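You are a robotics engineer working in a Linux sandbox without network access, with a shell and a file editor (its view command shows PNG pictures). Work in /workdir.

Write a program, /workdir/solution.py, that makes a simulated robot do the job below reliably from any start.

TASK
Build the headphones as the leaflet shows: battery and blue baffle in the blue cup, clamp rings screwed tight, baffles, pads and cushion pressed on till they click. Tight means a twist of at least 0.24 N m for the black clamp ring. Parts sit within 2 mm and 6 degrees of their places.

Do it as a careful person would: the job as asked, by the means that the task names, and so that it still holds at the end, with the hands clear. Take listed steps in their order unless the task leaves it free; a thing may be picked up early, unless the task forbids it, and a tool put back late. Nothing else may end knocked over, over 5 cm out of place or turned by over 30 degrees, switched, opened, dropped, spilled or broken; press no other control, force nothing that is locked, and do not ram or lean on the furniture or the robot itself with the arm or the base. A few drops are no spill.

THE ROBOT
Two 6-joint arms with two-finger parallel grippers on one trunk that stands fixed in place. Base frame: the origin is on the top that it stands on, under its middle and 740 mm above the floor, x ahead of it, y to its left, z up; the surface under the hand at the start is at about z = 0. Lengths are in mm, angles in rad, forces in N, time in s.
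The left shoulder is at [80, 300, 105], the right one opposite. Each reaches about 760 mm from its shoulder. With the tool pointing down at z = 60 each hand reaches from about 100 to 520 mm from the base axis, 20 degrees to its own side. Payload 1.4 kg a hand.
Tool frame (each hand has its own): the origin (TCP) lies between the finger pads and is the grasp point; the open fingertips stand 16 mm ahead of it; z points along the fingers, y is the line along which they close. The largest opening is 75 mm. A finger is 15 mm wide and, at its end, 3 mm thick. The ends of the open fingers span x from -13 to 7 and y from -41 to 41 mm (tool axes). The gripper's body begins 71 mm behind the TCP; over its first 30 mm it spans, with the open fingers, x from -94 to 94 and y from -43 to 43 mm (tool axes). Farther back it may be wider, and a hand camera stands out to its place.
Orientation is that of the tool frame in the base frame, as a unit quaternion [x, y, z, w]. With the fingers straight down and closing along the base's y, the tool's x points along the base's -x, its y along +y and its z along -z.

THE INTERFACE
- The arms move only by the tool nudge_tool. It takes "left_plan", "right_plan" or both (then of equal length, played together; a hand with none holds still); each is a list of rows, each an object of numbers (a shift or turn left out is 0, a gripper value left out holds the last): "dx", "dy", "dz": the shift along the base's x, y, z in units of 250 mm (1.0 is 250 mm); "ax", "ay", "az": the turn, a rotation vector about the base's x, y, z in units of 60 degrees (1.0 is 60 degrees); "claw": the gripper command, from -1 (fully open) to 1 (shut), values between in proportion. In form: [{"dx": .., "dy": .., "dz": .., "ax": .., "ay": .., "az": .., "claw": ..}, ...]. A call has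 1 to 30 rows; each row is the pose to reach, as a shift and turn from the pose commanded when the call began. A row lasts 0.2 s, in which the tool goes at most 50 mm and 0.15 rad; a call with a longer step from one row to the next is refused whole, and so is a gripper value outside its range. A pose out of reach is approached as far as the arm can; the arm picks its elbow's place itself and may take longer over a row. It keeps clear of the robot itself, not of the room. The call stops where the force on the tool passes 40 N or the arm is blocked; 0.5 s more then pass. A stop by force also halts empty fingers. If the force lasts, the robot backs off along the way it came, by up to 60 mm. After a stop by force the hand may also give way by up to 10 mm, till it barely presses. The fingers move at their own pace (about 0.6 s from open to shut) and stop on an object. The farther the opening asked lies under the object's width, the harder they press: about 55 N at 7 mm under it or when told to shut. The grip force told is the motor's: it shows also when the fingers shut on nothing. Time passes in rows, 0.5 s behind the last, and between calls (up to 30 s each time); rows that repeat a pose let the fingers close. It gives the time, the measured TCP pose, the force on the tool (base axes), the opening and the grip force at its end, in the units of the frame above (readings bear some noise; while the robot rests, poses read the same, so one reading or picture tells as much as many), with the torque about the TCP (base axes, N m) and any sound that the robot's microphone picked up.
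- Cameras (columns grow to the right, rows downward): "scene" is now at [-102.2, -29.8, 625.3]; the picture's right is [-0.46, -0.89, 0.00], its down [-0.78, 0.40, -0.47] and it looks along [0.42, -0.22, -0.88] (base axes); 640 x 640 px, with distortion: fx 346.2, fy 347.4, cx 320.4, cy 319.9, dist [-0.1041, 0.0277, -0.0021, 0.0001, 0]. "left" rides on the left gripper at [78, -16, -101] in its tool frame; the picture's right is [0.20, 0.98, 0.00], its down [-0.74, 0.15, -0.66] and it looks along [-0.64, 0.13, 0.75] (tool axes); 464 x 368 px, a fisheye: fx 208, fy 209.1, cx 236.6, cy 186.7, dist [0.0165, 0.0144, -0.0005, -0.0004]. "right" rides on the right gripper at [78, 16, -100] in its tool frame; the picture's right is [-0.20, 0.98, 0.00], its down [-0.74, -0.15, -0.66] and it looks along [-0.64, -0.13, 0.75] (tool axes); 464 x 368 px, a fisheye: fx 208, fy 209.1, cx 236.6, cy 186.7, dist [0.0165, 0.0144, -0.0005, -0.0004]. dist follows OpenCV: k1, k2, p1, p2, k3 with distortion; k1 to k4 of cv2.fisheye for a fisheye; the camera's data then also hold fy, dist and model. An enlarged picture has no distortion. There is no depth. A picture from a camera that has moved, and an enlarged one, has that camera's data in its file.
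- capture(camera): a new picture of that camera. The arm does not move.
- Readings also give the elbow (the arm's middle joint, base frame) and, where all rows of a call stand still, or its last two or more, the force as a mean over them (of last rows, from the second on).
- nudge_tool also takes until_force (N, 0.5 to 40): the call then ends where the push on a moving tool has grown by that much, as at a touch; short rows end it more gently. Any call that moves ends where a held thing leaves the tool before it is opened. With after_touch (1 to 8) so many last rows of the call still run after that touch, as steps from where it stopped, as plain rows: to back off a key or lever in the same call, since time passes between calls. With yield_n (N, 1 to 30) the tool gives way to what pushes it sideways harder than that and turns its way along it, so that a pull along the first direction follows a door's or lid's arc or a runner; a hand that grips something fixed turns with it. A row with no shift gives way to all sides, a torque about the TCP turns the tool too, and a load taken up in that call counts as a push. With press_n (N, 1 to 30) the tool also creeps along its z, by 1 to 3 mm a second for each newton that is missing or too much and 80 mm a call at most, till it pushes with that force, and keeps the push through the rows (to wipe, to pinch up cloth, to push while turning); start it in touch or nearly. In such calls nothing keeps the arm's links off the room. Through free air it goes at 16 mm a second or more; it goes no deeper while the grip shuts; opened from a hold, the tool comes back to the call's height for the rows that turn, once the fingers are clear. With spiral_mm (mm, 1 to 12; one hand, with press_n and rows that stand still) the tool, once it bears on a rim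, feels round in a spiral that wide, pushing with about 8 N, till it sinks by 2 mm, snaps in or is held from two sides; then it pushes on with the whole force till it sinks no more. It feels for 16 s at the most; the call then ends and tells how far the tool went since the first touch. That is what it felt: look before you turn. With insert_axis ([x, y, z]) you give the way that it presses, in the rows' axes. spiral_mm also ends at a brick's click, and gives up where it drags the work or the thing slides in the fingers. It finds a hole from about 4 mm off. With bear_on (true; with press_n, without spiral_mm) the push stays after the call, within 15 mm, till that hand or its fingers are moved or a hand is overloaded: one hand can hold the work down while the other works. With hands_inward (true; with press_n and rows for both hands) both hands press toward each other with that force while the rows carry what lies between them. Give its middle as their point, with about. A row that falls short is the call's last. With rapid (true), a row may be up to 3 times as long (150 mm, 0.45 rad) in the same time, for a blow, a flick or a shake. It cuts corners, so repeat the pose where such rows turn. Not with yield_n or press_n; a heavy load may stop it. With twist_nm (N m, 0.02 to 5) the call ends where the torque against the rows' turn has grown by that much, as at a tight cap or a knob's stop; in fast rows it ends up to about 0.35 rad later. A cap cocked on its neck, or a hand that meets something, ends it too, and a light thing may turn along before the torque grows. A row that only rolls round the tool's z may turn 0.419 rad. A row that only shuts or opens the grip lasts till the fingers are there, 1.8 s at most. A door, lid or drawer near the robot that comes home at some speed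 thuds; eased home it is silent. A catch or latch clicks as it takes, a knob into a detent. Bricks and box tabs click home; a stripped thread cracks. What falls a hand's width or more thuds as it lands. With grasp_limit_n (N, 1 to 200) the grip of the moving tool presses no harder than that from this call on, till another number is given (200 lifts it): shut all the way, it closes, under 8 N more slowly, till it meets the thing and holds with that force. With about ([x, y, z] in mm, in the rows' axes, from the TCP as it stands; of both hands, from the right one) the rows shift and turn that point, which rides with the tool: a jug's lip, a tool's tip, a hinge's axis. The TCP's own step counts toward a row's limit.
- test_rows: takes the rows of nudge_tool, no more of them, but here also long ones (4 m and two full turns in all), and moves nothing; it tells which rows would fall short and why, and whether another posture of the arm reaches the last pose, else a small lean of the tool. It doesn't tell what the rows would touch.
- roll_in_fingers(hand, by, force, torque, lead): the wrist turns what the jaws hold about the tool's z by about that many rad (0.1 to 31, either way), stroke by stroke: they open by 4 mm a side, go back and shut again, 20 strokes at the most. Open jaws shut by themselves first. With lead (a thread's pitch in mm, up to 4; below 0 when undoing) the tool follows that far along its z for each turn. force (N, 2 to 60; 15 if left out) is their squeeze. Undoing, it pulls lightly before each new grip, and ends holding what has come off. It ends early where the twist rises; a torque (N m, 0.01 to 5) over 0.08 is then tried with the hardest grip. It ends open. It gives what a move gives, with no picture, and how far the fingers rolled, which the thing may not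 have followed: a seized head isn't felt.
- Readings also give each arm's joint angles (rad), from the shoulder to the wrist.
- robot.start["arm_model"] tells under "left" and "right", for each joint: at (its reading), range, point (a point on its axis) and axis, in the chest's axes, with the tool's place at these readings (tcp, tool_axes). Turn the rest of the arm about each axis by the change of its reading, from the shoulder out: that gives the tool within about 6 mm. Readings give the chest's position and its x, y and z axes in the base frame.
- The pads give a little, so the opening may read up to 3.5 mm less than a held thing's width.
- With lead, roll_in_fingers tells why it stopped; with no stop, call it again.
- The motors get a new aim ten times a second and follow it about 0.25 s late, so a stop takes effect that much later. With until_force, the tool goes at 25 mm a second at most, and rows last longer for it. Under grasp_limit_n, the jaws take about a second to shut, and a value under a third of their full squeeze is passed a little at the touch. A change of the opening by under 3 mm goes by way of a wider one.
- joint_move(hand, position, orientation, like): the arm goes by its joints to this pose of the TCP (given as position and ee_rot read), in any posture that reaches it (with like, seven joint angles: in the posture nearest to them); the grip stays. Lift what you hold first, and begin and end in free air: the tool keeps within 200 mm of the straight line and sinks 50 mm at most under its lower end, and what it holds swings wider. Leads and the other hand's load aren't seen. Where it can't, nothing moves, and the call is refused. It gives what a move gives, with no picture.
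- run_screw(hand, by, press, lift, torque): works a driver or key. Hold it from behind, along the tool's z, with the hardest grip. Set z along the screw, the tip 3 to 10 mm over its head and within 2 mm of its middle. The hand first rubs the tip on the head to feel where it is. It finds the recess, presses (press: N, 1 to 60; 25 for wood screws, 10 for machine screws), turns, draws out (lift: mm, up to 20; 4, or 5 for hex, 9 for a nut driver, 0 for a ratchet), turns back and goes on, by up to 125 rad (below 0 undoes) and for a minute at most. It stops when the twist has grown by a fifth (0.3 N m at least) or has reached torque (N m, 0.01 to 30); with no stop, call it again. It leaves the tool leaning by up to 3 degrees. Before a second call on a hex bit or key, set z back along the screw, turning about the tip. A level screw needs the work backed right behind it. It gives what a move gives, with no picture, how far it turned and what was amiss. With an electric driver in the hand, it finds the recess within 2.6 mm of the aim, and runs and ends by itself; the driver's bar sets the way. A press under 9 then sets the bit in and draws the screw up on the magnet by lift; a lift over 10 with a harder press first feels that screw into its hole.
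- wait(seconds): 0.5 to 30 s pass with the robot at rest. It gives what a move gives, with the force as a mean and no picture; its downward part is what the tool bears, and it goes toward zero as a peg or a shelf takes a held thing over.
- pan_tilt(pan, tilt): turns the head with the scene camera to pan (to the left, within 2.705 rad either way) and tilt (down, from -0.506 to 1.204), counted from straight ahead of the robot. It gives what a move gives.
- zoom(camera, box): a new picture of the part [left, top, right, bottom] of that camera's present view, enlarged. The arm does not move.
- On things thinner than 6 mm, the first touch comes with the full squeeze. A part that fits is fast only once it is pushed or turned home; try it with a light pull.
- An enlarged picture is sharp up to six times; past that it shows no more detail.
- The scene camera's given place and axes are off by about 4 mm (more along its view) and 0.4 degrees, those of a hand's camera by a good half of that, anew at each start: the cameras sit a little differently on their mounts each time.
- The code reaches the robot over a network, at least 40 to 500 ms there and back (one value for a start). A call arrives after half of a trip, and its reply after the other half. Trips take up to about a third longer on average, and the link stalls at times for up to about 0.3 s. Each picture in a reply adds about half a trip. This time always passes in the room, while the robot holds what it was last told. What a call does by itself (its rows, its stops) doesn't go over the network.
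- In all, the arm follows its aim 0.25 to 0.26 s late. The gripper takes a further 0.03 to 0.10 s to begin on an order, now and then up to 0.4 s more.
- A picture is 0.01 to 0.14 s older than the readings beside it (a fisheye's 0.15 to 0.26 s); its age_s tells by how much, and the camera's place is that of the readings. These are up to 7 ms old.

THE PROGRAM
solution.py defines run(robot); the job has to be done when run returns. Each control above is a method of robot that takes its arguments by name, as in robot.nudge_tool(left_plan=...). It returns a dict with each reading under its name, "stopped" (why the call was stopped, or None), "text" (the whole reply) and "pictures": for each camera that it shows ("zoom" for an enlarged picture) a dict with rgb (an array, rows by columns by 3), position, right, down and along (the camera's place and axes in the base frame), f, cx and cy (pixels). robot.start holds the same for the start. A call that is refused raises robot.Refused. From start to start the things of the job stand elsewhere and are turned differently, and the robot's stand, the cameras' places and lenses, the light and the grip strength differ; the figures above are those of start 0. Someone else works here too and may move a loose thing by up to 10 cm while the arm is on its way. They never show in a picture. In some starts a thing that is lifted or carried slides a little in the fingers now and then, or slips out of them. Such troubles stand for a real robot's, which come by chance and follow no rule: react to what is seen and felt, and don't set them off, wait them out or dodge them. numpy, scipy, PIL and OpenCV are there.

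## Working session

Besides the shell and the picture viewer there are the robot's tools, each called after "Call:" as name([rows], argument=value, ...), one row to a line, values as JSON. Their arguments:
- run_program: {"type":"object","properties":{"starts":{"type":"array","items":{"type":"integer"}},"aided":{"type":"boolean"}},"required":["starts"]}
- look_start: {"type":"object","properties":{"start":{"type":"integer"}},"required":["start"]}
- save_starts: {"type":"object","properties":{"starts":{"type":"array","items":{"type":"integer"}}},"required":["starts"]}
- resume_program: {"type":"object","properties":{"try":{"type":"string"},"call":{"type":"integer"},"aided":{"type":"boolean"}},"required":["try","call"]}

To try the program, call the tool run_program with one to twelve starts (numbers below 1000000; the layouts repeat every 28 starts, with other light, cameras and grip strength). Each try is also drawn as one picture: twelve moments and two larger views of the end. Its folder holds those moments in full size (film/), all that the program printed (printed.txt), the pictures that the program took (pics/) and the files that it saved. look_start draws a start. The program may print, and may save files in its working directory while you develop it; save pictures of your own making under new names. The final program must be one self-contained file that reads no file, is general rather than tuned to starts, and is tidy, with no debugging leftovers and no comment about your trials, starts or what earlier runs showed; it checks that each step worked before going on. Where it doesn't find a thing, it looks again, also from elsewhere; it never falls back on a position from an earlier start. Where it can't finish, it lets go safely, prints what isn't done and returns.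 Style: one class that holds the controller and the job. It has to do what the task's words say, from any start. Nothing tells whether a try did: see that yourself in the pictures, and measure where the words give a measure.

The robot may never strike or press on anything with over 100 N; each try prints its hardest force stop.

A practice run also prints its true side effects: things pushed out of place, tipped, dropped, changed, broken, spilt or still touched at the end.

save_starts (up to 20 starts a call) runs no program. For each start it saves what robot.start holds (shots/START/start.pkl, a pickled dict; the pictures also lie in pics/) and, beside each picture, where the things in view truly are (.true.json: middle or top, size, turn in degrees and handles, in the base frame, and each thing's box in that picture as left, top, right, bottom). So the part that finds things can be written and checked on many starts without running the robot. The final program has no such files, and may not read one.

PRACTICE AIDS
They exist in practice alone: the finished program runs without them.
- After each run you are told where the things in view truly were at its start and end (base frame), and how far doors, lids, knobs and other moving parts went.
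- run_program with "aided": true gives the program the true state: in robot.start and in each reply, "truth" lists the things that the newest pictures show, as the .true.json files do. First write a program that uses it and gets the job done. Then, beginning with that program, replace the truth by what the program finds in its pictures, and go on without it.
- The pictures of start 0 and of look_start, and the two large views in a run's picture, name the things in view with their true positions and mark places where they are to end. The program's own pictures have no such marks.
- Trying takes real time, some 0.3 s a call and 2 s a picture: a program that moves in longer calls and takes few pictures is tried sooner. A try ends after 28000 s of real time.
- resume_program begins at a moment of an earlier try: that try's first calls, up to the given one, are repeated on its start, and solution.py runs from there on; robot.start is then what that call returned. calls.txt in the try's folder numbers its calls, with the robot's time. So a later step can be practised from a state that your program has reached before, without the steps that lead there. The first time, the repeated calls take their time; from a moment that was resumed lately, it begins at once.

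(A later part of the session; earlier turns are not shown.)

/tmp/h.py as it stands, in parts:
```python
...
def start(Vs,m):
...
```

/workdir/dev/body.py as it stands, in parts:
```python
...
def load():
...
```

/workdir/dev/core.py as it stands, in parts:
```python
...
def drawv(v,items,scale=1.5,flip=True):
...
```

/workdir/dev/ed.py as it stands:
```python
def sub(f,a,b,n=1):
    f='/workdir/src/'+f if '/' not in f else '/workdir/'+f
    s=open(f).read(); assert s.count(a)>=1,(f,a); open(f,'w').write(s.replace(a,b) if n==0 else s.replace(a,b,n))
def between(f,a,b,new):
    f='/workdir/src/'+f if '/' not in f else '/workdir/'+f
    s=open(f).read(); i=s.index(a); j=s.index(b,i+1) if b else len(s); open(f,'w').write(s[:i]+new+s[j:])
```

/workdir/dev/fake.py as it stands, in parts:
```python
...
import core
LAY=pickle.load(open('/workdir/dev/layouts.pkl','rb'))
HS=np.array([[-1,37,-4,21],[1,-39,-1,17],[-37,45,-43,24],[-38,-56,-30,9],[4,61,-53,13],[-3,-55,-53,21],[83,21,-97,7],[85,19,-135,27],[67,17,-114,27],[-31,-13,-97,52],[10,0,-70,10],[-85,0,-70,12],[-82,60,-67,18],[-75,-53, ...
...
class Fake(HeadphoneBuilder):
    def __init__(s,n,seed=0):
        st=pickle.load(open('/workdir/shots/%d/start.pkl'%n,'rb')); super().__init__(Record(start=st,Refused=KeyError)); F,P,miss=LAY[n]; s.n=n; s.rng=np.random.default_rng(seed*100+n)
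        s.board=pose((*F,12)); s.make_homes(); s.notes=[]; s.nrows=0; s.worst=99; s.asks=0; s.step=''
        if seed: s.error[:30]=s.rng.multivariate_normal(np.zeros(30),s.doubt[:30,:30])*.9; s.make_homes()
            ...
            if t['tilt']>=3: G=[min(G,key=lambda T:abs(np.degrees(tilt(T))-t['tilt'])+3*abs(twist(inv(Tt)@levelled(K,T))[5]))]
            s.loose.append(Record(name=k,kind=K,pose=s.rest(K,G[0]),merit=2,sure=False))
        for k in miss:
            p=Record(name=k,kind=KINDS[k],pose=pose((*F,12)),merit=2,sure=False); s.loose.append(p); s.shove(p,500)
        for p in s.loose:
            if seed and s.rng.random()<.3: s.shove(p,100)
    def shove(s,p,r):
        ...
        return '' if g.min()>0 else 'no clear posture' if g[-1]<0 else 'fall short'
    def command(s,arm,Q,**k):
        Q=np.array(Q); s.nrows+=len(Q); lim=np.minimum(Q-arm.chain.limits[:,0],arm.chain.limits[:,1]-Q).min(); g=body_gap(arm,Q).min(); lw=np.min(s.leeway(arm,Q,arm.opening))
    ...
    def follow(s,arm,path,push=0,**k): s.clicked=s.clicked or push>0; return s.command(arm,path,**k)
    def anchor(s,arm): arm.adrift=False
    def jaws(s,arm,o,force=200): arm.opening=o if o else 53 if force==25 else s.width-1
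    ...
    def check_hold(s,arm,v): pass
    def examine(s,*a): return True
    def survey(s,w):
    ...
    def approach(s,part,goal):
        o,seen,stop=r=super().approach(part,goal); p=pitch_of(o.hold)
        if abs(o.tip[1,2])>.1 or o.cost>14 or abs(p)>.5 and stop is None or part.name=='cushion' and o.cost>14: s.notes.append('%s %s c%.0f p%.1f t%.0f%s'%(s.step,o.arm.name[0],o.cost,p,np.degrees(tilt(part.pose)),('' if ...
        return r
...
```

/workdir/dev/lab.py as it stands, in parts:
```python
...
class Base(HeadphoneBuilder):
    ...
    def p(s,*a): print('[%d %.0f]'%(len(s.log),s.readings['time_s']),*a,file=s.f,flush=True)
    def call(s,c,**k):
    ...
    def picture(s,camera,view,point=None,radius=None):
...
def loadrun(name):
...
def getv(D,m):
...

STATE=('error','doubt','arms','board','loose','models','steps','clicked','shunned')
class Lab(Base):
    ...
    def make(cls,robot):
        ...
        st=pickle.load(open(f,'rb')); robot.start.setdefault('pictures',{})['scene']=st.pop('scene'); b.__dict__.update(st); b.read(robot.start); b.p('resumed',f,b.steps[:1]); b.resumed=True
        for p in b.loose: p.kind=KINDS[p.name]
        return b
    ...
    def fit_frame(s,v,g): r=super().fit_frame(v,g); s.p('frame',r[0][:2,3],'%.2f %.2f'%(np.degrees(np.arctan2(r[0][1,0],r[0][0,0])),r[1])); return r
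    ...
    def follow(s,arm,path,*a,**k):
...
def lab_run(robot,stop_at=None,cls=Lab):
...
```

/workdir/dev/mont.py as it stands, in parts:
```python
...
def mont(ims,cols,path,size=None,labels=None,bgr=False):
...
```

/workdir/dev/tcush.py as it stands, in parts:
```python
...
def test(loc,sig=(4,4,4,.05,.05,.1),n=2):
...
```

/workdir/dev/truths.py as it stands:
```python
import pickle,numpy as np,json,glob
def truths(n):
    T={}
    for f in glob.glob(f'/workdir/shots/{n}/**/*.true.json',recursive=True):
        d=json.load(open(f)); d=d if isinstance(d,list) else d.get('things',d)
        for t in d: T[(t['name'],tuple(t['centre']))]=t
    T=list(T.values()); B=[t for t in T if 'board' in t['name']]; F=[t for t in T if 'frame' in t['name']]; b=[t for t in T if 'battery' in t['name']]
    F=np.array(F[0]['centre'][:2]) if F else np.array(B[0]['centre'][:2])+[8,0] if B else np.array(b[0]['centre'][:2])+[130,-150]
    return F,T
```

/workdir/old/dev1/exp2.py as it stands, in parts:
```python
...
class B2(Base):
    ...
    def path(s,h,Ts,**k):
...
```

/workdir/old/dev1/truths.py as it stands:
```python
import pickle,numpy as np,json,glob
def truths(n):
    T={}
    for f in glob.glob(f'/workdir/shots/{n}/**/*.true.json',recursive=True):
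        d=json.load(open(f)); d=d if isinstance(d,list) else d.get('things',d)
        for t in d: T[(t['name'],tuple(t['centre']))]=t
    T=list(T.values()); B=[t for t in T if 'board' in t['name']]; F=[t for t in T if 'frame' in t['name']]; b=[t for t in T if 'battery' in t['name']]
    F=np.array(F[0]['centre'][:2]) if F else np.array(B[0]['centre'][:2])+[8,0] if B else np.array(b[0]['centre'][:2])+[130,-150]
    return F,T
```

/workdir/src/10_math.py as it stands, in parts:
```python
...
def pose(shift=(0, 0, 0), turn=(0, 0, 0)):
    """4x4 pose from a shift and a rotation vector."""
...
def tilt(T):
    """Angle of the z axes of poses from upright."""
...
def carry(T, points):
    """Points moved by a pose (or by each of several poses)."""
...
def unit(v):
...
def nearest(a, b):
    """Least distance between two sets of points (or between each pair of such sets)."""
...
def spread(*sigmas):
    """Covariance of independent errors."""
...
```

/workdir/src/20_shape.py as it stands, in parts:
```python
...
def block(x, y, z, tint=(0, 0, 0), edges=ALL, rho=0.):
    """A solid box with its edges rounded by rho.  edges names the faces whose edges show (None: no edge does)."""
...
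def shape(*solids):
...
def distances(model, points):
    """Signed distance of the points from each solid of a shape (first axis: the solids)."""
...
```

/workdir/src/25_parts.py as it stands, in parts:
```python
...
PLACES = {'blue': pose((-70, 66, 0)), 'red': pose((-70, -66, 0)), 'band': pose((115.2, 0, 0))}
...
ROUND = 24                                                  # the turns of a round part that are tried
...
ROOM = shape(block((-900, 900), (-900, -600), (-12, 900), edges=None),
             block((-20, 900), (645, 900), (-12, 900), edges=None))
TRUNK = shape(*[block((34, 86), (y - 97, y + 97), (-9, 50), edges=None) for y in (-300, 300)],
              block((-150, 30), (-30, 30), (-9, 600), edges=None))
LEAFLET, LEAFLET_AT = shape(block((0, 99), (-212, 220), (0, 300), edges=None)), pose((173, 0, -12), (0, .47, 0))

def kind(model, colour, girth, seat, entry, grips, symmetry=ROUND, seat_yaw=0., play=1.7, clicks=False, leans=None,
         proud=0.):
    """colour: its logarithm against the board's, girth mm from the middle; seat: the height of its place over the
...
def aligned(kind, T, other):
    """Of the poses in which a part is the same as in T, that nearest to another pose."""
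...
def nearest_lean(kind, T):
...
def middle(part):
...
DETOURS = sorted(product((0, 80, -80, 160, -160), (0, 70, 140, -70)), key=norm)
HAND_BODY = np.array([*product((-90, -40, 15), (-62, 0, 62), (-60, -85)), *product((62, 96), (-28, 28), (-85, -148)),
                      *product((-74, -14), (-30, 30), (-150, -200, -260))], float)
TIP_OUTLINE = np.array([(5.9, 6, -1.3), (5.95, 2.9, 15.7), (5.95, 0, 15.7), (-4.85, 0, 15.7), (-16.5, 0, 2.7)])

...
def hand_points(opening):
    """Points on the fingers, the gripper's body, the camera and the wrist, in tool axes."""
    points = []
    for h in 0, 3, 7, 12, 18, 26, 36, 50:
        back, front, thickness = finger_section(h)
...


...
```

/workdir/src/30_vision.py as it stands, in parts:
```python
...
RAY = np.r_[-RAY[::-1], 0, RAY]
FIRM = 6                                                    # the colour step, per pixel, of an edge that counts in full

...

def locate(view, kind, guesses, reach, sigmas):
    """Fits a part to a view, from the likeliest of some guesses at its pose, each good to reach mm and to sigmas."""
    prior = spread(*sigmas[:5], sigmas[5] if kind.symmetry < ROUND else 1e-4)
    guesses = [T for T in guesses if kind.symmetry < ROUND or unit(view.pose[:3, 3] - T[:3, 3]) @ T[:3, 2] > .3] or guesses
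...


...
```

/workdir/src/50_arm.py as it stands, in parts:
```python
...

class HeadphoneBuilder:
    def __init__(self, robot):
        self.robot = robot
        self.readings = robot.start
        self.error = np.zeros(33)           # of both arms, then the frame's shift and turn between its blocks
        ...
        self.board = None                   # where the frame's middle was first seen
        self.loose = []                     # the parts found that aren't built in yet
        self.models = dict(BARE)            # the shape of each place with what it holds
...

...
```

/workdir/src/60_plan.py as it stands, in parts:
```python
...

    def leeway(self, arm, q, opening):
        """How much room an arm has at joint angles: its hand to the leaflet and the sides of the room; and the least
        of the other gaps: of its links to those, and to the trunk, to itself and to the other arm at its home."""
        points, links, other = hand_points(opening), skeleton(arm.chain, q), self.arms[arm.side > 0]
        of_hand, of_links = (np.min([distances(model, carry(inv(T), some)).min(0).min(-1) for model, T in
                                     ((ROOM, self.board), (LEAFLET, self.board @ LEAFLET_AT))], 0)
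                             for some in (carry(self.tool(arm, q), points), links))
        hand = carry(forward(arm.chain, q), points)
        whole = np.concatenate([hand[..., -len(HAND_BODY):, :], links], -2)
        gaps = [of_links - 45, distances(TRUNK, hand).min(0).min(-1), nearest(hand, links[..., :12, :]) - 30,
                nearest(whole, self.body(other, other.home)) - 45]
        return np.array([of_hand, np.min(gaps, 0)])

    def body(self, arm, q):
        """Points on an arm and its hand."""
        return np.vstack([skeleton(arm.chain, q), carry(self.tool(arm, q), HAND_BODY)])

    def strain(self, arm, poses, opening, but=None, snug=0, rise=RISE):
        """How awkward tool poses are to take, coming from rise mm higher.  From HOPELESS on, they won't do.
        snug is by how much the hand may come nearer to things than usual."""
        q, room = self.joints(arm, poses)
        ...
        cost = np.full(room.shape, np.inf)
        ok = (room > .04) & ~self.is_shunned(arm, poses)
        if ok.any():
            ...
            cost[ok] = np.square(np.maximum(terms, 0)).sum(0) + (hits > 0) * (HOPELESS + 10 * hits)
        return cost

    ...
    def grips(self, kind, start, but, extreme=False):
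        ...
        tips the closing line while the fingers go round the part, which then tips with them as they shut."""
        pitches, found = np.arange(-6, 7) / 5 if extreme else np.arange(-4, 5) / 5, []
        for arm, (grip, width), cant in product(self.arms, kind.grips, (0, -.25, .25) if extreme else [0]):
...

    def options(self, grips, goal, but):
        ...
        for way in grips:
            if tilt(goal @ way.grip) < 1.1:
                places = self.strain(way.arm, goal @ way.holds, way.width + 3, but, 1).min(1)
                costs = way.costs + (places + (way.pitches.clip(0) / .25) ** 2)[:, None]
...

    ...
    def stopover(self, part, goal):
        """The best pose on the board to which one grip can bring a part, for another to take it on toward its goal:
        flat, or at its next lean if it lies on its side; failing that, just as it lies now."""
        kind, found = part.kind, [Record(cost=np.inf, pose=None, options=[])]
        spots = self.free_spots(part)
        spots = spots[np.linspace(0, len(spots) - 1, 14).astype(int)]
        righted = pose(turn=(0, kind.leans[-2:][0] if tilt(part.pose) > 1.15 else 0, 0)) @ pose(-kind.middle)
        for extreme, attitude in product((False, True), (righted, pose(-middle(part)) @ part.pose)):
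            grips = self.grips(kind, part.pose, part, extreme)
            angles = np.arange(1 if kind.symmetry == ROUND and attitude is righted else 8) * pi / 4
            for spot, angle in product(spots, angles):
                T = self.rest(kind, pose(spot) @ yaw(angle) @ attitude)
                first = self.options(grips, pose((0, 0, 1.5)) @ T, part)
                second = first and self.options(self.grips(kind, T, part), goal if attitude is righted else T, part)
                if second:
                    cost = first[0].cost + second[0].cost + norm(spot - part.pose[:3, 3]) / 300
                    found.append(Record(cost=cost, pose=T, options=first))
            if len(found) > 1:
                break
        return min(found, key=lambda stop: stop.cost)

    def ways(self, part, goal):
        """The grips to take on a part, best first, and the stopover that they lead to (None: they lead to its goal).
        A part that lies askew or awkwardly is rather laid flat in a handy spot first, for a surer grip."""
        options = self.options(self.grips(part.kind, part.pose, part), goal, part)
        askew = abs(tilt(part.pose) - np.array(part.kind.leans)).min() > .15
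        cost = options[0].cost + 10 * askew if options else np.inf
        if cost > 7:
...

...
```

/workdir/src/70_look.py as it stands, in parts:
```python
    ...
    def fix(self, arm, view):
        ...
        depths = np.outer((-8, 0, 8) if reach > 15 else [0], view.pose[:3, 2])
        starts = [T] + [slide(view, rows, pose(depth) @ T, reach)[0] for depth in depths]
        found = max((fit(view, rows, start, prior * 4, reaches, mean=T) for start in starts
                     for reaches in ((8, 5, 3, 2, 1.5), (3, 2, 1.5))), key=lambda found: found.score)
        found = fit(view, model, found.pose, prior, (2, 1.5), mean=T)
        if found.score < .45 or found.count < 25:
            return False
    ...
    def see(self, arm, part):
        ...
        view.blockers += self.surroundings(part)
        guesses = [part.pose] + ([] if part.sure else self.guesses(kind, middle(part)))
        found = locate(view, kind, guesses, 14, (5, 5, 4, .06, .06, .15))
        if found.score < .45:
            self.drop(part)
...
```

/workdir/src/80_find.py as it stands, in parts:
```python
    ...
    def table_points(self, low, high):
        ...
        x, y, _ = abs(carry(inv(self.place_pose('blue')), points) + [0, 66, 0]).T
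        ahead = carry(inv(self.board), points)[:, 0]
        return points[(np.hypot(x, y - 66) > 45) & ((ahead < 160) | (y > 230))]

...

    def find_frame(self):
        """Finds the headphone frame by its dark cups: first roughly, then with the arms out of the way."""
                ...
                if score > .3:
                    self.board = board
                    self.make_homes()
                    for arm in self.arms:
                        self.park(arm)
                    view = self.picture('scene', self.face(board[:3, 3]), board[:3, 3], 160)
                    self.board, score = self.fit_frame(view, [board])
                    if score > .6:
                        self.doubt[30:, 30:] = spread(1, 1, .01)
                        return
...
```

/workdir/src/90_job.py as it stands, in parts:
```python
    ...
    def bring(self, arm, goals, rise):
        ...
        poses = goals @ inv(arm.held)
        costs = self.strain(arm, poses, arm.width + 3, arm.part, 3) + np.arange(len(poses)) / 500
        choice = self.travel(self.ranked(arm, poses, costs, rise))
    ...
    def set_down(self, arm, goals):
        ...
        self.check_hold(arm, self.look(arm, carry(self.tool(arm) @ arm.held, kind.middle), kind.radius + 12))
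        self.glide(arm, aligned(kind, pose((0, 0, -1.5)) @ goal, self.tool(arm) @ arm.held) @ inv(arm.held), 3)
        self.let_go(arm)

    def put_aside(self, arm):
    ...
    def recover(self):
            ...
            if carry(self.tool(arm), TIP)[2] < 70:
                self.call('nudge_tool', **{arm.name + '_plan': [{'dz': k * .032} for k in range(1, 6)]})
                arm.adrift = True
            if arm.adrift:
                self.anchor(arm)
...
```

View /tmp/a.png

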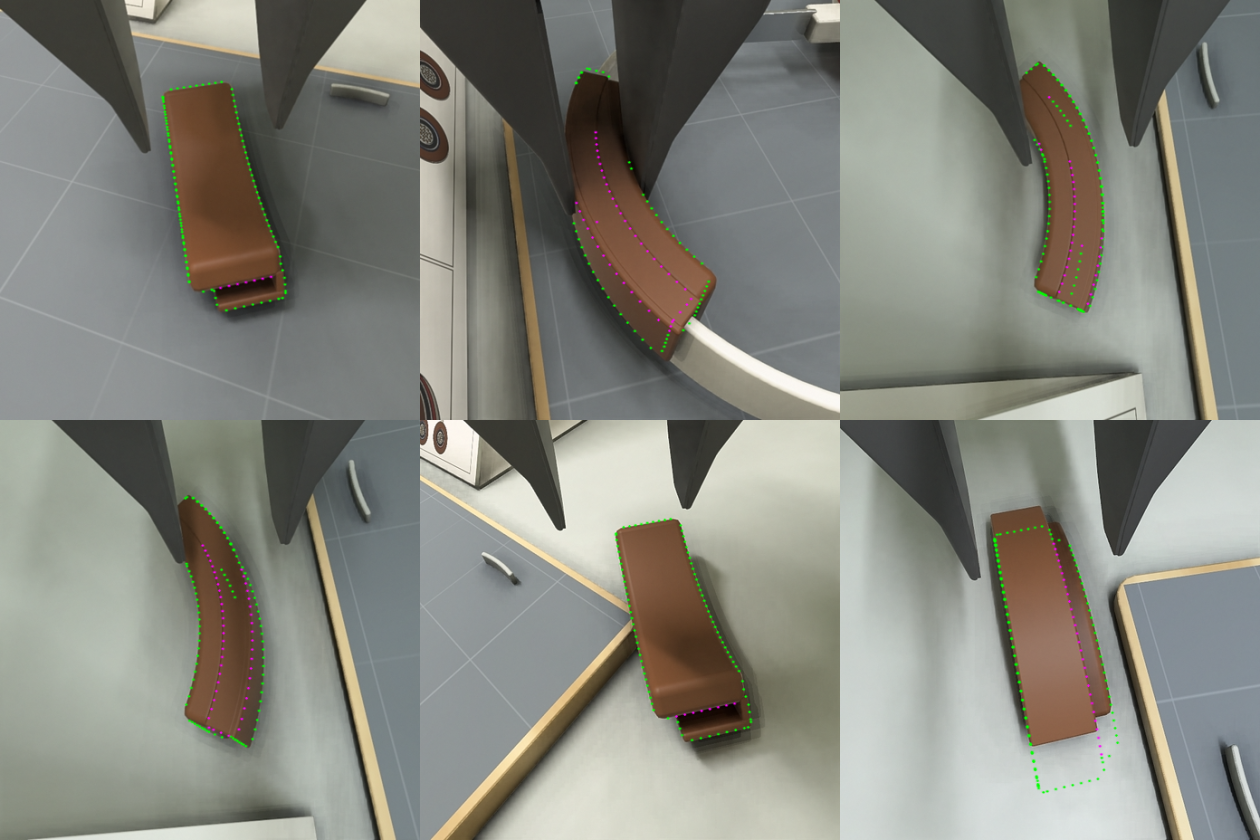

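```bash
cd /workdir && export PYTHONPATH=$PYTHONPATH:dev && cat > /tmp/a.py <<'E'
from tcush import *
def mk(N,gain,RR,sl,about):
  Z=np.random.default_rng(0).normal(size=(N,6))
  def loc(view, kind, guesses, reach, sigmas):
    prior = spread(*sigmas[:5], sigmas[5] if kind.symmetry < ROUND else 1e-4)
    starts = sorted((slide(view, kind.model, T, reach) for T in guesses), key=lambda start: -start[1])
    fits = [(fit(view, kind.model, T, prior, reaches, most=150), T)
            for T, _ in starts[:4 + len(starts) // 15] for reaches in ((10, 7, 5, 3, 2, 1.5), (4, 3, 2, 1.5))]
    best, T = max(fits, key=lambda entry: entry[0].score)
    for z in Z*np.sqrt(np.diag(prior))*gain:
        if best.score>.85: break
        S=(best.pose if about else T)@pose(z[:3],z[3:])
        if sl: S=slide(view,kind.model,S,reach)[0]
        best=max(best,fit(view,kind.model,S,prior,RR,mean=T,most=150),key=lambda f:f.score)
    return fit(view, kind.model, best.pose, prior, (3, 2, 1.5), mean=T)
  return loc
R=(16,10,7,5,3,2,1.5)
for a in [(12,1,R,1,1),(12,1,R,1,0),(12,1,R,0,1),(12,1.4,R[1:],1,1)]:
    print(a); test(mk(*a))
E
python3 /tmp/a.py | cut -c1-300
```

```text
(12, 1, (16, 10, 7, 5, 3, 2, 1.5), 1, 1)
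bad 6/122 score ok 0.85 min 0.59 cpu 0.22
[[2.25, 2.21, 0.62], [2.13, 1.86, 0.72], [10.64, 8.15, 0.65], [15.73, 10.86, 0.94], [15.71, 10.62, 0.93], [1.8, 1.73, 0.89]] [34 34 47 55 55 58]
(12, 1, (16, 10, 7, 5, 3, 2, 1.5), 1, 0)
bad 7/122 score ok 0.85 min 0.56 cpu 0.22
[[2.29, 2.21, 0.62], [2.16, 2.27, 0.65], [10.65, 8.12, 0.66], [3.31, 11.91, 0.57], [15.73, 10.86, 0.94], [15.71, 10.62, 0.93], [1.8, 1.73, 0.89]] [34 34 47 52 55 55 58]
(12, 1, (16, 10, 7, 5, 3, 2, 1.5), 0, 1)
bad 7/122 score ok 0.85 min 0.58 cpu 0.13
[[7.55, 5.4, 0.56], [2.14, 1.75, 0.72], [6.07, 4.55, 0.57], [1.98, 4.38, 0.5], [15.73, 10.86, 0.94], [15.71, 10.62, 0.93], [1.8, 1.73, 0.89]] [34 34 39 39 55 55 58]
(12, 1.4, (10, 7, 5, 3, 2, 1.5), 1, 1)
bad 7/122 score ok 0.85 min 0.58 cpu 0.20
[[2.12, 1.86, 0.73], [2.14, 1.82, 0.71], [2.95, 1.73, 0.68], [6.95, 5.34, 0.67], [15.73, 10.86, 0.94], [15.71, 10.62, 0.93], [1.8, 1.73, 0.89]] [34 34 46 47 55 55 58]
```

```bash
cd /workdir && export PYTHONPATH=$PYTHONPATH:dev && cat > /tmp/a.py <<'E'
from lab import *
ims=[]
for run in '031_start86','031_start89','031_start100','031_start108','031_start101','031_start96':
    D=loadrun(run); m=[m for m in D.views if m['cam']=='scene' and m['point'] is None][2]; v=getv(D,m)
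    t=[t for t in m['truth'] if 'leaflet' in t['name']]; print(run,D.board[:2,3].round(),[(x['centre'],x['size'],x['yaw']) for x in t])
    M=shape(block((0,1),(-210,210),(0,297),WHITE))
    ims.append(drawv(v,[(M,D.board@LEAFLET_AT)],1,False))
mont(ims,3,'/tmp/a.png',size=480)
E
python3 /tmp/a.py
```

```text
031_start86 [354.  68.] []
031_start89 [308. 214.] []
031_start100 [356. 155.] []
031_start108 [358.  71.] []
031_start101 [ 309. -293.] []
031_start96 [361.  69.] []
```

View /tmp/a.png

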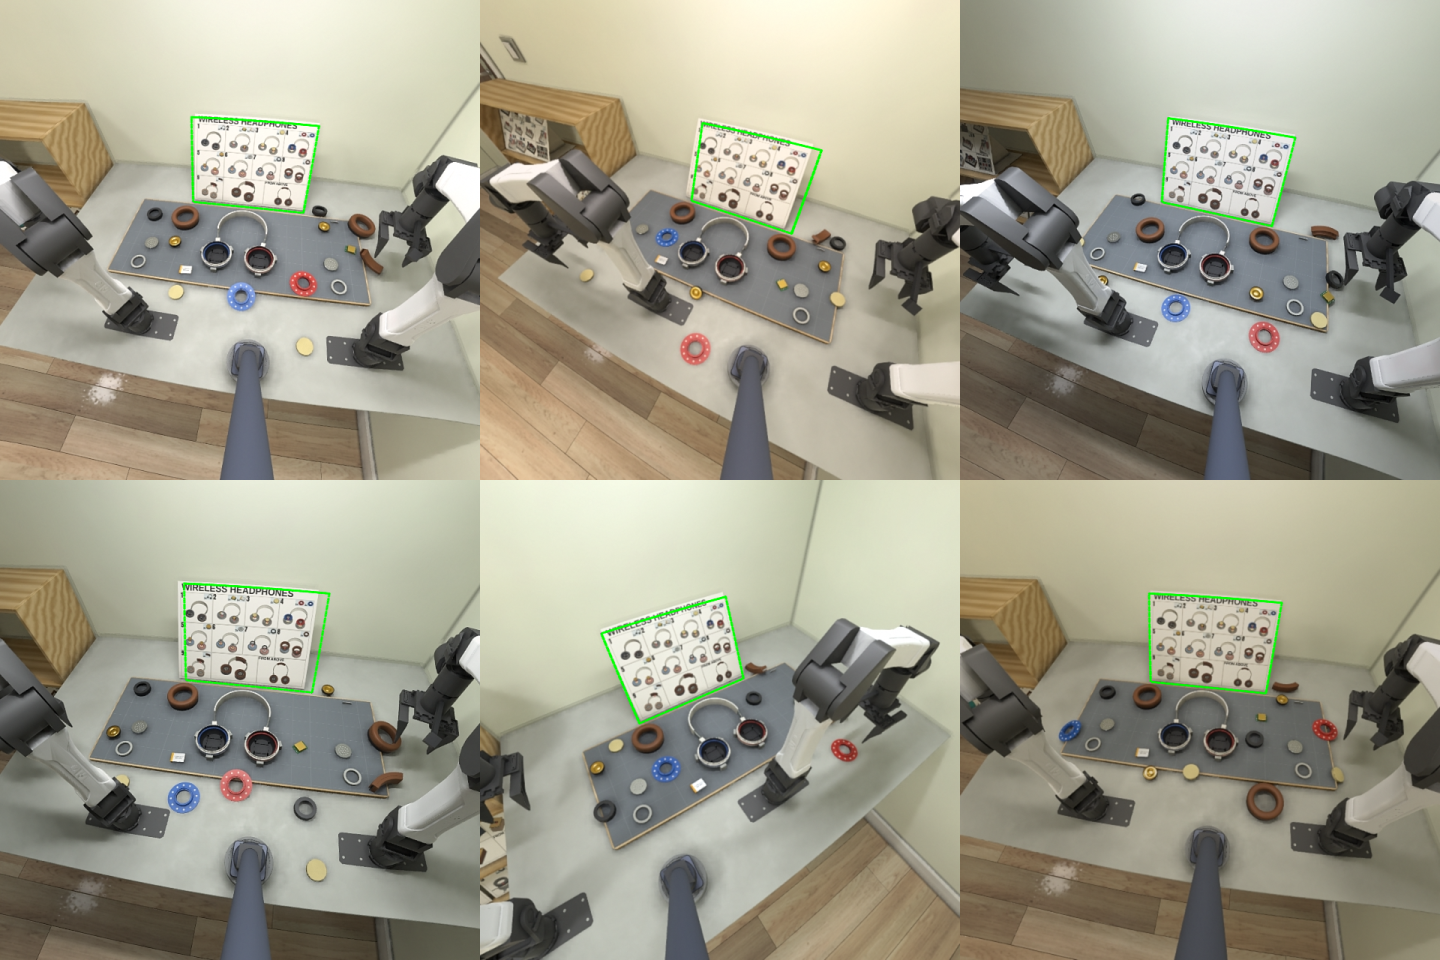

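```bash
cd /workdir && export PYTHONPATH=$PYTHONPATH:dev && cat > /tmp/a.py <<'E'
from lab import *
from truths import truths
print({t['name'] for t in truths(0)[1]})
L={}
for n in range(28):
    F,T=truths(n); t=[t for t in T if 'leaflet' in t['name'] or 'card' in t['name'] or 'sheet' in t['name']]
    if t: L[n]=(np.array(t[0]['centre'][:2])-F,t[0]['yaw'],t[0]['size'])
print({n:(v[0].tolist(),v[1]) for n,v in L.items()})
ims=[]
for run in sorted(glob.glob('runs/031_*')+glob.glob('runs/029_*')):
    D=loadrun(run[5:]); m=[m for m in D.views if m['cam']=='scene' and m['point'] is None][1]; v=getv(D,m)
    y,z=np.meshgrid(np.arange(320,-321,-2.),np.arange(330,-20,-2.)); P=np.stack([0*y,y,z],-1); ims.append(sample(v.raw,project(v,carry(D.board@LEAFLET_AT,P))))
    cv2.putText(ims[-1],str(L.get(D.n%28,[''])[0]),(5,12),0,.4,(255,0,0))
cv2.imwrite('/tmp/a.png',np.vstack([np.hstack(ims[k:k+4]) for k in range(0,16,4)])[...,::-1])
E
python3 /tmp/a.py
```

```text
{'blue baffle', 'headband cushion', 'steel grille', 'brown ear pad', 'radio module', 'black clamp ring', 'pouch battery', 'headphone frame', 'felt disc', 'red baffle', 'gold driver'}
{}
```

View /tmp/a.png

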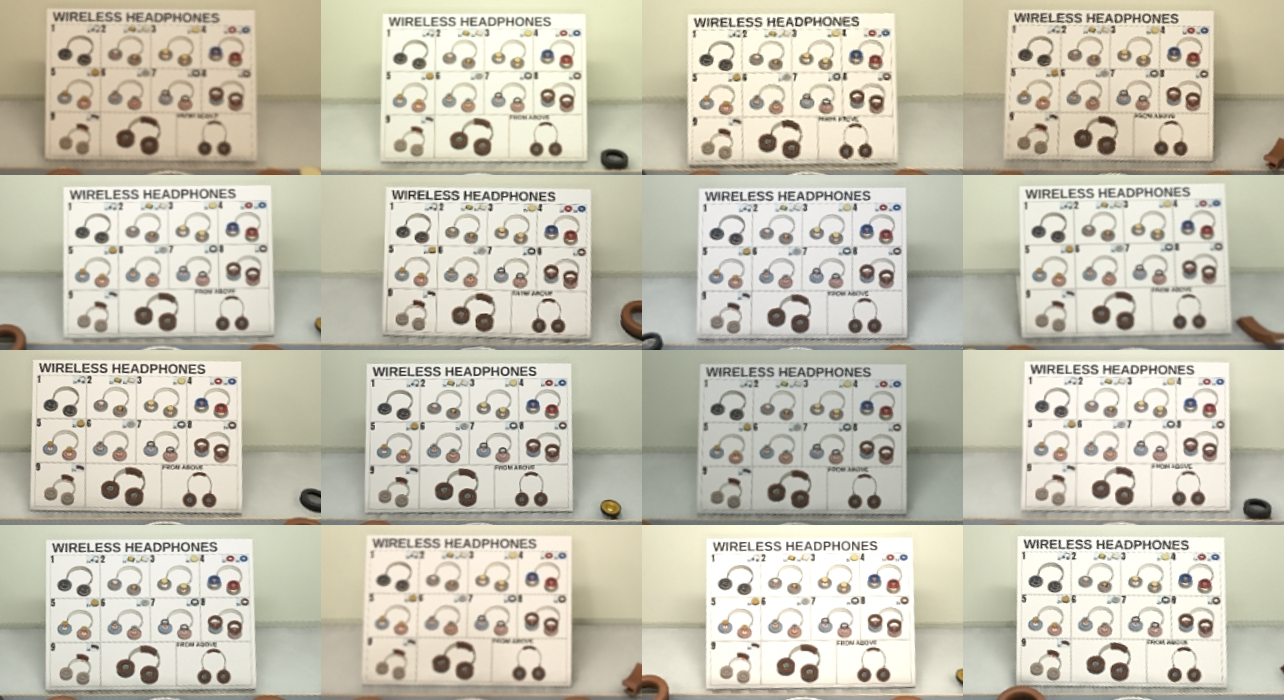

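```bash
cd /workdir && export PYTHONPATH=$PYTHONPATH:dev && cat > /tmp/e2.py <<'E'
from ed import *
# vision
sub('30_vision.py',"FIRM = 6 ","HOPS = np.random.default_rng(0).normal(size=(12, 6))\nFIRM = 6 ")
sub('30_vision.py','''def locate(view, kind, guesses, reach, sigmas):
    """Fits a part to a view, from the likeliest of some guesses at its pose, each good to reach mm and to sigmas."""
''','''def locate(view, kind, guesses, reach, sigmas, enough=0.):
    """Fits a part to a view, from the likeliest of some guesses at its pose, each good to reach mm and to sigmas.
    A fit that doesn't score enough may have caught on wrong edges, and is tried again from nearby."""
''')
sub('30_vision.py','''    return fit(view, kind.model, best.pose, prior, (3, 2, 1.5), mean=T)
''','''    for hop in HOPS * np.sqrt(np.diag(prior)):
        if best.score < enough:
            start = slide(view, kind.model, best.pose @ pose(hop[:3], hop[3:]), reach)[0]
            other = fit(view, kind.model, start, prior, (16, 10, 7, 5, 3, 2, 1.5), mean=T, most=150)
            best = other if other.score > best.score + .02 else best
    return fit(view, kind.model, best.pose, prior, (3, 2, 1.5), mean=T)
''')
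between('70_look.py',"        guesses = [part.pose] + ([] if","        if found.score < .45:",'''        found = locate(view, kind, [part.pose], 14, SEEN_SIGMAS, .82)
        if found.score < .7 or not part.sure:
            other = locate(view, kind, self.guesses(kind, middle(part)), 14, SEEN_SIGMAS, .82)
            found = other if other.score > found.score + .04 * part.sure else found
''')
sub('50_arm.py',"\n\n\nclass HeadphoneBuilder","\nSEEN_SIGMAS = 5, 5, 4, .06, .06, .15                        # how well a loose part's pose is known before a close look\n\n\nclass HeadphoneBuilder")
sub('70_look.py','''        starts = [T] + [slide(view, rows, pose(depth) @ T, reach)[0] for depth in depths]
''','''        starts = [T] + [slide(view, rows, pose(depth) @ T, reach)[0] for depth in depths]
        if prior[5, 5] > .012 ** 2:         # one cup alone leaves the turn about it open
            cup = min(PLACES.values(), key=lambda place: norm((T @ place - tool)[:2, 3]))
            starts += [start @ cup @ yaw(k * .04) @ inv(cup) for start in starts[:2] for k in range(-5, 6) if k]
''')
# hand and own body
between('25_parts.py',"HAND_BODY = ","TIP_OUTLINE",'''HAND_BODY = np.array([*product((-90, -40, 15), (-43, 0, 43), (-71, -100)), *product((62, 96), (-28, 28), (-85, -148)),
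                      *product((-74, -14), (-30, 30), (-150, -200, -260))], float)
# The open right hand as balls: x, y, z, radius, and how far each moves in y while the fingers shut.
HAND_BALLS = np.array([(-1, 37, -4, 21, -37), (1, -39, -1, 17, 37), (-37, 45, -43, 24, -19), (4, 61, -53, 13, -19),
                       (-3, -55, -53, 21, 19), (-82, 60, -67, 18, 0), (-75, -53, -68, 26, 0), (-31, -13, -97, 52, 0),
                       (67, 17, -114, 27, 0), (85, 19, -135, 27, 0)], float)
''')
sub('25_parts.py','''    points = []
    for h in 0, 3''','''    points = list(product((-90, -40, 15), (-opening / 2 - 25, opening / 2 + 25), [-60]))
    for h in 0, 3''')
sub('25_parts.py',"TRUNK = shape(*[block((34, 86), (y - 97, y + 97), (-9, 50)","TRUNK = shape(*[block((34, 86), (y - 99, y + 99), (-99, 59)")
sub('25_parts.py',"(-212, 220), (0, 300)","(-214, 214), (0, 300)")
between('60_plan.py',"    def leeway(","    def body(",'''    def leeway(self, arm, q, opening):
        """How much room an arm has at joint angles: its hand to the leaflet and the sides of the room; and the least
        of the other gaps: of its links to those, of its hand to the robot, and to the other arm at its home."""
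        links, other = skeleton(arm.chain, q), self.arms[arm.side > 0]
        tool = self.tool(arm, q)
        of_hand, of_links = (np.min([distances(model, carry(inv(T), points)).min(0).min(-1) for model, T in
                                     ((ROOM, self.board), (LEAFLET, self.leaflet))], 0)
                             for points in (carry(tool, hand_points(opening)), links))
        whole = np.concatenate([carry(tool, HAND_BODY), links], -2)
        gaps = [of_links - 45, self.own_gap(arm, q, opening) + 7, nearest(whole, self.body(other, other.home)) - 45]
        return np.array([of_hand, np.min(gaps, 0)])

    def own_gap(self, arm, q, opening):
        """The gap between a hand and the trunk or the two lowest links of its arm."""
        balls = (HAND_BALLS[:, :3] + np.outer(HAND_BALLS[:, 4], [0, 1 - opening / 75, 0])) * [1, -arm.side, 1]
        balls = carry(forward(arm.chain, q), balls)
        to_links = norm(balls[..., None, :] - skeleton(arm.chain, q)[..., None, :12, :], axis=-1).min(-1) - 37
        return (np.minimum(distances(TRUNK, balls).min(0), to_links) - HAND_BALLS[:, 3]).min(-1)

''')
between('60_plan.py',"        ok = (room > .04)","        return cost",'''        ok = (room > .045 - .0075 * snug) & ~self.is_shunned(arm, poses)
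        if ok.any():
            poses, q, room = poses[ok], q[ok], room[ok]
            ground, gap = self.clearance(carry(poses, hand_points(opening)), but)
            leeway = self.leeway(arm, np.array([q, raised[ok]]), opening).min((0, 1))
            out = norm(poses[:, :2, 3] - arm.chain.base, axis=-1)
            hits = np.max([.5 - ground, 1.2 - gap, (8 - leeway) / 2], 0) - snug
            terms = [(6 - gap) / (4 if snug else 2), (60 - leeway) / 25, (20 - leeway) / 6, (.25 - room) / .15,
                     (out - 380) / 80, tilt(poses @ pose(turn=(pi, 0, 0))) / .4, abs(q[:, 5]) / 2.5, (.2 - gap) * 3]
            cost[ok] = np.square(np.maximum(terms, 0)).sum(0) + (hits > 0) * (HOPELESS + 10 * hits)
''')
sub('60_plan.py',"pitches, found = np.arange(-6, 7) / 5 if extreme else np.arange(-4, 5) / 5, []","pitches, found = np.arange(-12, 13) / 10 if extreme else np.arange(-4, 5) / 5, []")
sub('60_plan.py',"if tilt(goal @ way.grip) < 1.1:","if tilt(goal @ way.grip) < 1.15:")
sub('60_plan.py',"way.width + 3, but, 1).min(1)","way.width + 3, but, .7).min(1)")
sub('90_job.py',"arm.width + 3, arm.part, 3)","arm.width + 3, arm.part, 4)")
between('60_plan.py','''        """The best pose on the board to which''',"    def ways(",'''        """The best pose on the board to which one grip can bring a part, for another to take it on toward its goal:
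        one in which it rights itself by a step; failing that, just as it lies now."""
        kind, found = part.kind, [Record(cost=np.inf, pose=None, options=[])]
        spots = self.free_spots(part)
        spots = spots[np.linspace(0, len(spots) - 1, 14).astype(int)]
        righted = pose(turn=(0, kind.leans[nearest_lean(kind, part.pose)[0]], 0))
        fallen = pose(turn=(0, nearest_lean(kind, righted)[0], 0))
        for extreme, (before, after) in product((False, True), ((righted, fallen), (part.pose, part.pose))):
            grips = self.grips(kind, part.pose, part, extreme)
            angles = np.arange(1 if kind.symmetry == ROUND and before is righted else 8) * pi / 4
            for spot, angle in product(spots, angles):
                T, lying = (self.rest(kind, pose(spot) @ yaw(angle) @ pose(-carry(turn, kind.middle)) @ turn)
                            for turn in (before, after))
                first = self.options(grips, pose((0, 0, 1.5)) @ T, part)
                second = first and self.options(self.grips(kind, lying, part), goal if tilt(lying) < 1.1 else lying, part)
                if second:
                    cost = first[0].cost + second[0].cost + norm(spot - part.pose[:3, 3]) / 300
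                    found.append(Record(cost=cost, pose=T, options=first))
            if len(found) > 1:
                break
        return min(found, key=lambda stop: stop.cost)

''')
sub('60_plan.py','''        askew = abs(tilt(part.pose) - np.array(part.kind.leans)).min() > .15
''','''        askew = nearest_lean(part.kind, part.pose)[1] > .15
''')
# set down by a push
sub('90_job.py','''        self.glide(arm, aligned(kind, pose((0, 0, -1.5)) @ goal, self.tool(arm) @ arm.held) @ inv(arm.held), 3)
        self.let_go(arm)
''','''        T = aligned(kind, pose((0, 0, -1.5)) @ goal, self.tool(arm) @ arm.held) @ inv(arm.held)
        self.glide(arm, T, 3)
        self.follow(arm, self.trace(arm, [T] * 3), push=5)
        self.let_go(arm)
''')
# anchor
between('50_arm.py',"    def anchor(","    def command(",'''    def shift(self, arm, step):
        """Moves by a step from the commanded pose, even where that isn't known."""
        rows = [dict(zip(('dx', 'dy', 'dz'), (np.array(step) * k / 5 / 250).tolist())) for k in range(1, 6)]
        self.call('nudge_tool', **{arm.name + '_plan': rows})
        arm.adrift = True

    def anchor(self, arm):
        """Makes the commanded pose known again, where the arm is; only in free air.  An arm that is too near to
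        the robot or too far out for that first moves toward the middle of its range."""
        for tries_left in range(4, -1, -1):
            T = forward(arm.chain, arm.q)
            try:
                self.call('joint_move', hand=arm.name, position=T[:3, 3].tolist(),
                          orientation=Rotation.from_matrix(T[:3, :3]).as_quat().tolist())
                arm.aim, arm.adrift = T, False
                return
            except Setback:
                if not tries_left:
                    raise
                out = T[:2, 3] - arm.chain.base
                self.shift(arm, (*unit(out) * np.sign(250 - norm(out)) * 14, 6))

''')
sub('90_job.py','''                self.call('nudge_tool', **{arm.name + '_plan': [{'dz': k * .032} for k in range(1, 6)]})
                arm.adrift = True
''','''                self.shift(arm, (0, 0, 40))
''')
# leaflet
sub('50_arm.py',"        self.loose = []  ","        self.leaflet = None\n        self.loose = []  ")
sub('80_find.py','''    def find_frame(self):''','''    def find_leaflet(self, view):
        """Finds where along the board's far edge the leaflet stands, by its print."""
        y, z = np.mgrid[-270:270:2., 110:280:4.]
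        grey = sample(view.rgb, project(view, carry(self.board @ LEAFLET_AT, np.stack([0 * y, y, z], -1)))).mean(-1)
        ink = abs(np.diff(grey)).mean(1)
        sums = np.convolve(np.minimum(ink, np.median(ink)), np.ones(205), 'valid')
        self.leaflet = self.board @ LEAFLET_AT @ pose((0, y[sums.argmax() + 102, 0], 0))

    def find_frame(self):''')
sub('80_find.py','''                    self.board = board
''','''                    self.board, self.leaflet = board, board @ LEAFLET_AT
''')
sub('80_find.py','''                    view = self.picture('scene', self.face(board[:3, 3]), board[:3, 3], 160)
                    self.board, score = self.fit_frame(view, [board])
                    if score > .6:
''','''                    whole = self.face(board[:3, 3])
                    self.board, score = self.fit_frame(self.picture('scene', whole, board[:3, 3], 160), [board])
                    if score > .6:
                        self.find_leaflet(whole)
''')
sub('dev/lab.py',"'board','loose'","'board','leaflet','loose'")
sub('dev/lab.py',"        for p in b.loose: p.kind=KINDS[p.name]","        if 'leaflet' not in st: b.leaflet=b.board@LEAFLET_AT\n        for p in b.loose: p.kind=KINDS[p.name]")
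sub('dev/offl.py',"    for p in b.loose:","    if 'leaflet' not in st: b.leaflet=b.board@LEAFLET_AT\n    for p in b.loose:")
sub('dev/fake.py',"s.board=pose((*F,12)); s.make_homes()","s.board=pose((*F,12)); s.leaflet=s.board@LEAFLET_AT; s.make_homes()")
E
python3 /tmp/e2.py; cat > /tmp/a.py <<'E'
from lab import *
ims=[]
for run in sorted(glob.glob('runs/031_*')+glob.glob('runs/029_*'))[:16]:
    D=loadrun(run[5:]); m=[m for m in D.views if m['cam']=='scene' and m['point'] is None][1]; v=getv(D,m)
    b=HeadphoneBuilder.__new__(HeadphoneBuilder); b.board=D.board; b.find_leaflet(v); print(D.n%28,round((inv(b.board)@b.leaflet)[1,3]),end='; ')
    y,z=np.meshgrid(np.arange(240,-241,-2.),np.arange(330,-20,-3.)); P=np.stack([0*y,y,z],-1); im=sample(v.raw,project(v,carry(b.leaflet,P))); im[:,[13,227]]=(255,0,0); ims.append(im)
cv2.imwrite('/tmp/a.png',np.vstack([np.hstack(ims[k:k+4]) for k in range(0,16,4)])[...,::-1])
E
python3 /tmp/a.py
```

```text
0 18; 2 -14; 3 24; 5 22; 7 -12; 14 -18; 16 -2; 17 6; 21 46; 24 18; 26 -4; 2 -12; 3 26; 5 22; 7 -8; 11 0; 
```

View /tmp/a.png

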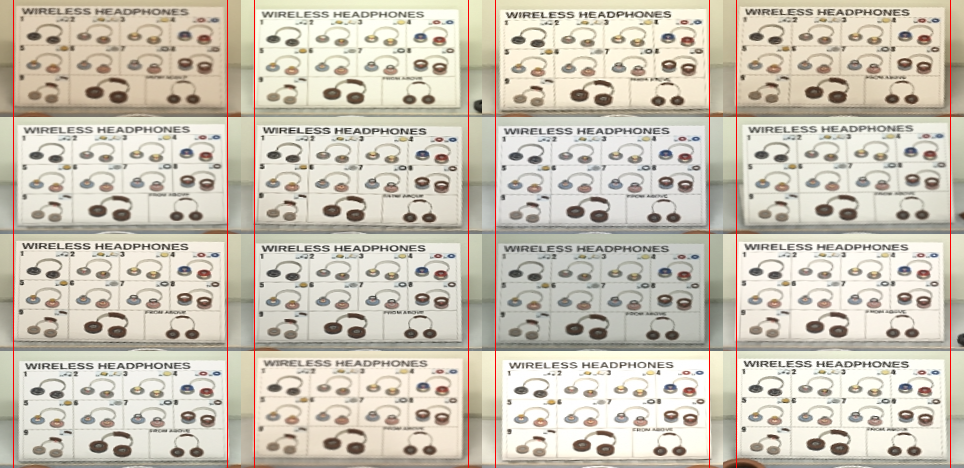

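```bash
cd /workdir && export PYTHONPATH=$PYTHONPATH:dev && cat > /tmp/e3.py <<'E'
from ed import *
import pickle
sub('80_find.py','''        ahead = carry(inv(self.board), points)[:, 0]
        return points[(np.hypot(x, y - 66) > 45) & ((ahead < 160) | (y > 230))]''','''        ahead, aside, _ = carry(inv(self.leaflet), points).T
        return points[(np.hypot(x, y - 66) > 45) & ((ahead < -12) | (abs(aside) > 220))]''')
L=pickle.load(open('dev/layouts.pkl','rb')); F,P,miss=L[24]
if miss: P.append(('felt',dict(name='felt disc',centre=[141.,348.,4.],yaw=0,tilt=0))); L[24]=(F,P,[]); pickle.dump(L,open('dev/layouts.pkl','wb'))
sub('dev/fake.py',"            s.loose.append(Record(name=k,kind=K,pose=s.rest(K,G[0])","            if k=='cushion' and (os.environ.get('LEAN') or n==16): G=[pose(c)@yaw(np.radians(t['yaw'])+pi/2)@pose(turn=(0,float(os.environ.get('LEAN',-pi/2)),0))@pose(-K.middle)]\n            s.loose.append(Record(name=k,kind=K,pose=s.rest(K,G[0])")
sub('dev/fake.py',"        for p in s.loose:\n            if seed","        only=os.environ.get('ONLY')\n        if only: s.steps=[x for x in s.steps if x[0] in only.split(',')]; last=max(i for i,x in enumerate(STEPS) if x in s.steps); first=min(i for i,x in enumerate(STEPS) if x in s.steps); s.loose=[p for p in s.loose if p.name in dict(STEPS[first:])]\n        for p in s.loose:\n            if seed")
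sub('dev/fake.py',"    def examine(","    def let_go(s,arm):\n        p=super().let_go(arm); l=nearest_lean(p.kind,p.pose)[0]\n        if p.name=='cushion' and not s.place_at(middle(p)): y=p.pose[:3,1]; p.pose=s.rest(p.kind,pose(middle(p))@yaw(np.arctan2(-y[0],y[1]))@pose(turn=(0,l,0))@pose(-p.kind.middle))\n        return p\n    def calibrate(s,arm):\n        if not os.environ.get('ONLY'): super().calibrate(arm)\n    def examine(")
E
python3 /tmp/e3.py; cat dev/fk; time ONLY=cushion dev/fk 0 2 5 11 14 16 17 21 26 2>&1 | cut -c1-300
```

```text
#!/bin/bash
# fk seed layouts...
cd /workdir/dev; export OMP_NUM_THREADS=1 OPENBLAS_NUM_THREADS=1; s=$1; shift
echo "$@" | tr ' ' '\n' | xargs -P 2 -n 1 python3 fake.py $s 2>&1 | sort -n | cut -c1-${W:-420}
2 OK [358.  65.] 12s rows 281 asks 8 | 
5 OK [308. 215.] 6s rows 311 asks 8 | 
11 OK [ 358. -235.] 4s rows 237 asks 7 | cushion band r c25 p0.0 t90 STOP
14 OK [358.  65.] 10s rows 299 asks 8 | 
16 OK [358. 165.] 2s rows 279 asks 8 | 
17 OK [ 308. -285.] 12s rows 277 asks 7 | 
21 OK [ 358. -135.] 5s rows 246 asks 7 | 
26 OK [358. 165.] 7s rows 309 asks 8 | 
real	0m34.965s
user	1m1.875s
sys	0m0.834s
```

```bash
cd /workdir && export PYTHONPATH=$PYTHONPATH:dev && python3 - <<'E'
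from ed import *
sub('dev/fake.py',"        if abs(o.tip[1,2])>.1 or o.cost>14","        if os.environ.get('ONLY') or abs(o.tip[1,2])>.1 or o.cost>14")
E
ONLY=cushion dev/fk 1 2 5 11 14 16 17 21 26 2>&1 | sed 's/cushion band//g'| cut -c1-250;  echo; LEAN=-1.5708 ONLY=cushion dev/fk 2 2 5 11 16 17 26 2>&1 | sed 's/cushion band//g'| cut -c1-250; echo; LEAN=3.1416 ONLY=cushion dev/fk 3 2 5 16 17 2>&1 | sed 's/cushion band//g'| cut -c1-250
```

```text
2 OK [358.  65.] 9s rows 281 asks 8 |  r c4 p0.0 t90 STOP |  l c9 p0.2 t42
5 OK [308. 215.] 7s rows 312 asks 8 |  r c9 p0.0 t90 STOP |  l c4 p0.0 t42
11 OK [ 358. -235.] 3s rows 237 asks 7 |  r c25 p0.0 t90 STOP |  r c4 p0.0 t42
14 OK [358.  65.] 9s rows 298 asks 8 |  r c4 p0.0 t90 STOP |  l c13 p0.4 t42
16 OK [358. 165.] 4s rows 276 asks 8 |  r c17 p-0.0 t90 STOP CANT |  l c5 p0.2 t0
17 OK [ 308. -285.] 8s rows 250 asks 7 |  r c25 p0.0 t84 STOP CANT |  r c4 p0.0 t42
21 OK [ 358. -135.] 5s rows 249 asks 7 |  r c6 p0.0 t93 STOP |  r c6 p0.2 t42
26 OK [358. 165.] 8s rows 311 asks 8 |  r c7 p0.0 t90 STOP |  l c7 p0.2 t42

2 OK [358.  65.] 5s rows 243 asks 8 |  r c13 p-0.0 t90 STOP |  l c7 p-0.2 t0
5 OK [308. 215.] 2s rows 257 asks 8 |  r c9 p-0.0 t90 STOP |  l c1 p0.0 t0
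11 OK [ 358. -235.] 3s rows 241 asks 7 |  r c25 p-0.0 t90 STOP |  r c1 p0.0 t0
16 OK [358. 165.] 4s rows 303 asks 8 |  r c28 p-0.0 t90 STOP |  l c1 p0.0 t0
17 OK [ 308. -285.] 3s rows 230 asks 7 |  r c16 p-0.0 t90 STOP |  r c1 p0.0 t0
26 OK [358. 165.] 2s rows 272 asks 8 |  r c9 p-0.0 t90 STOP |  l c4 p0.2 t0

2 OK [358.  65.] 11s rows 351 asks 10 |  r c6 p-0.0 t180 STOP |  r c5 p0.0 t90 STOP |  l c12 p0.4 t42
5 OK [308. 215.] 5s rows 373 asks 10 |  r c14 p-0.4 t180 STOP |  r c7 p0.0 t90 STOP |  l c4 p0.0 t42
16 OK [358. 165.] 8s rows 388 asks 10 |  r c10 p0.2 t180 STOP |  r c7 p0.0 t90 STOP |  l c10 p0.4 t42
17 OK [ 308. -285.] 7s rows 308 asks 9 | : prepare/survey/park lim 0.13 body 65 lee -6 jump 0.11 |  r c20 p-0.6 t180 STOP |  r c5 p0.0 t90 STOP |  r c5 p0.0 t42
```

```bash
cd /workdir && export PYTHONPATH=$PYTHONPATH:dev && ONLY=felt dev/fk 0 3 24 6 11 | cut -c1-250; cat > solution.py <<'E'
import os,sys; os.environ['OMP_NUM_THREADS']=os.environ['OPENBLAS_NUM_THREADS']='1'; sys.path.insert(0,'/workdir/dev')
from lab import *
class Part(Lab):
    def do_steps(s):
        s.steps=[x for x in s.steps if x[0]=='cushion' or s.n%28 in (3,24,6) and x[0] in ('felt','battery')]
        super().do_steps()
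def run(robot): lab_run(robot,cls=Part)
E
```

```text
3 OK [ 358. -135.] 1s rows 186 asks 7 | felt red r c6 p-0.2 t0 | felt blue r c1 p0.0 t0
6 OK [358.  15.] 1s rows 198 asks 8 | felt red r c3 p-0.2 t0 | felt blue l c0 p0.0 t0
11 OK [ 358. -235.] 3s rows 266 asks 9 | felt red r c0 p0.0 t0 | felt blue r c14 p-0.8 t25 STOP | felt blue r c0 p0.0 t0
24 OK [358.  65.] 5s rows 274 asks 7 | felt red l c3 p0.0 t0 | felt blue l c9 p-0.2 t0
```

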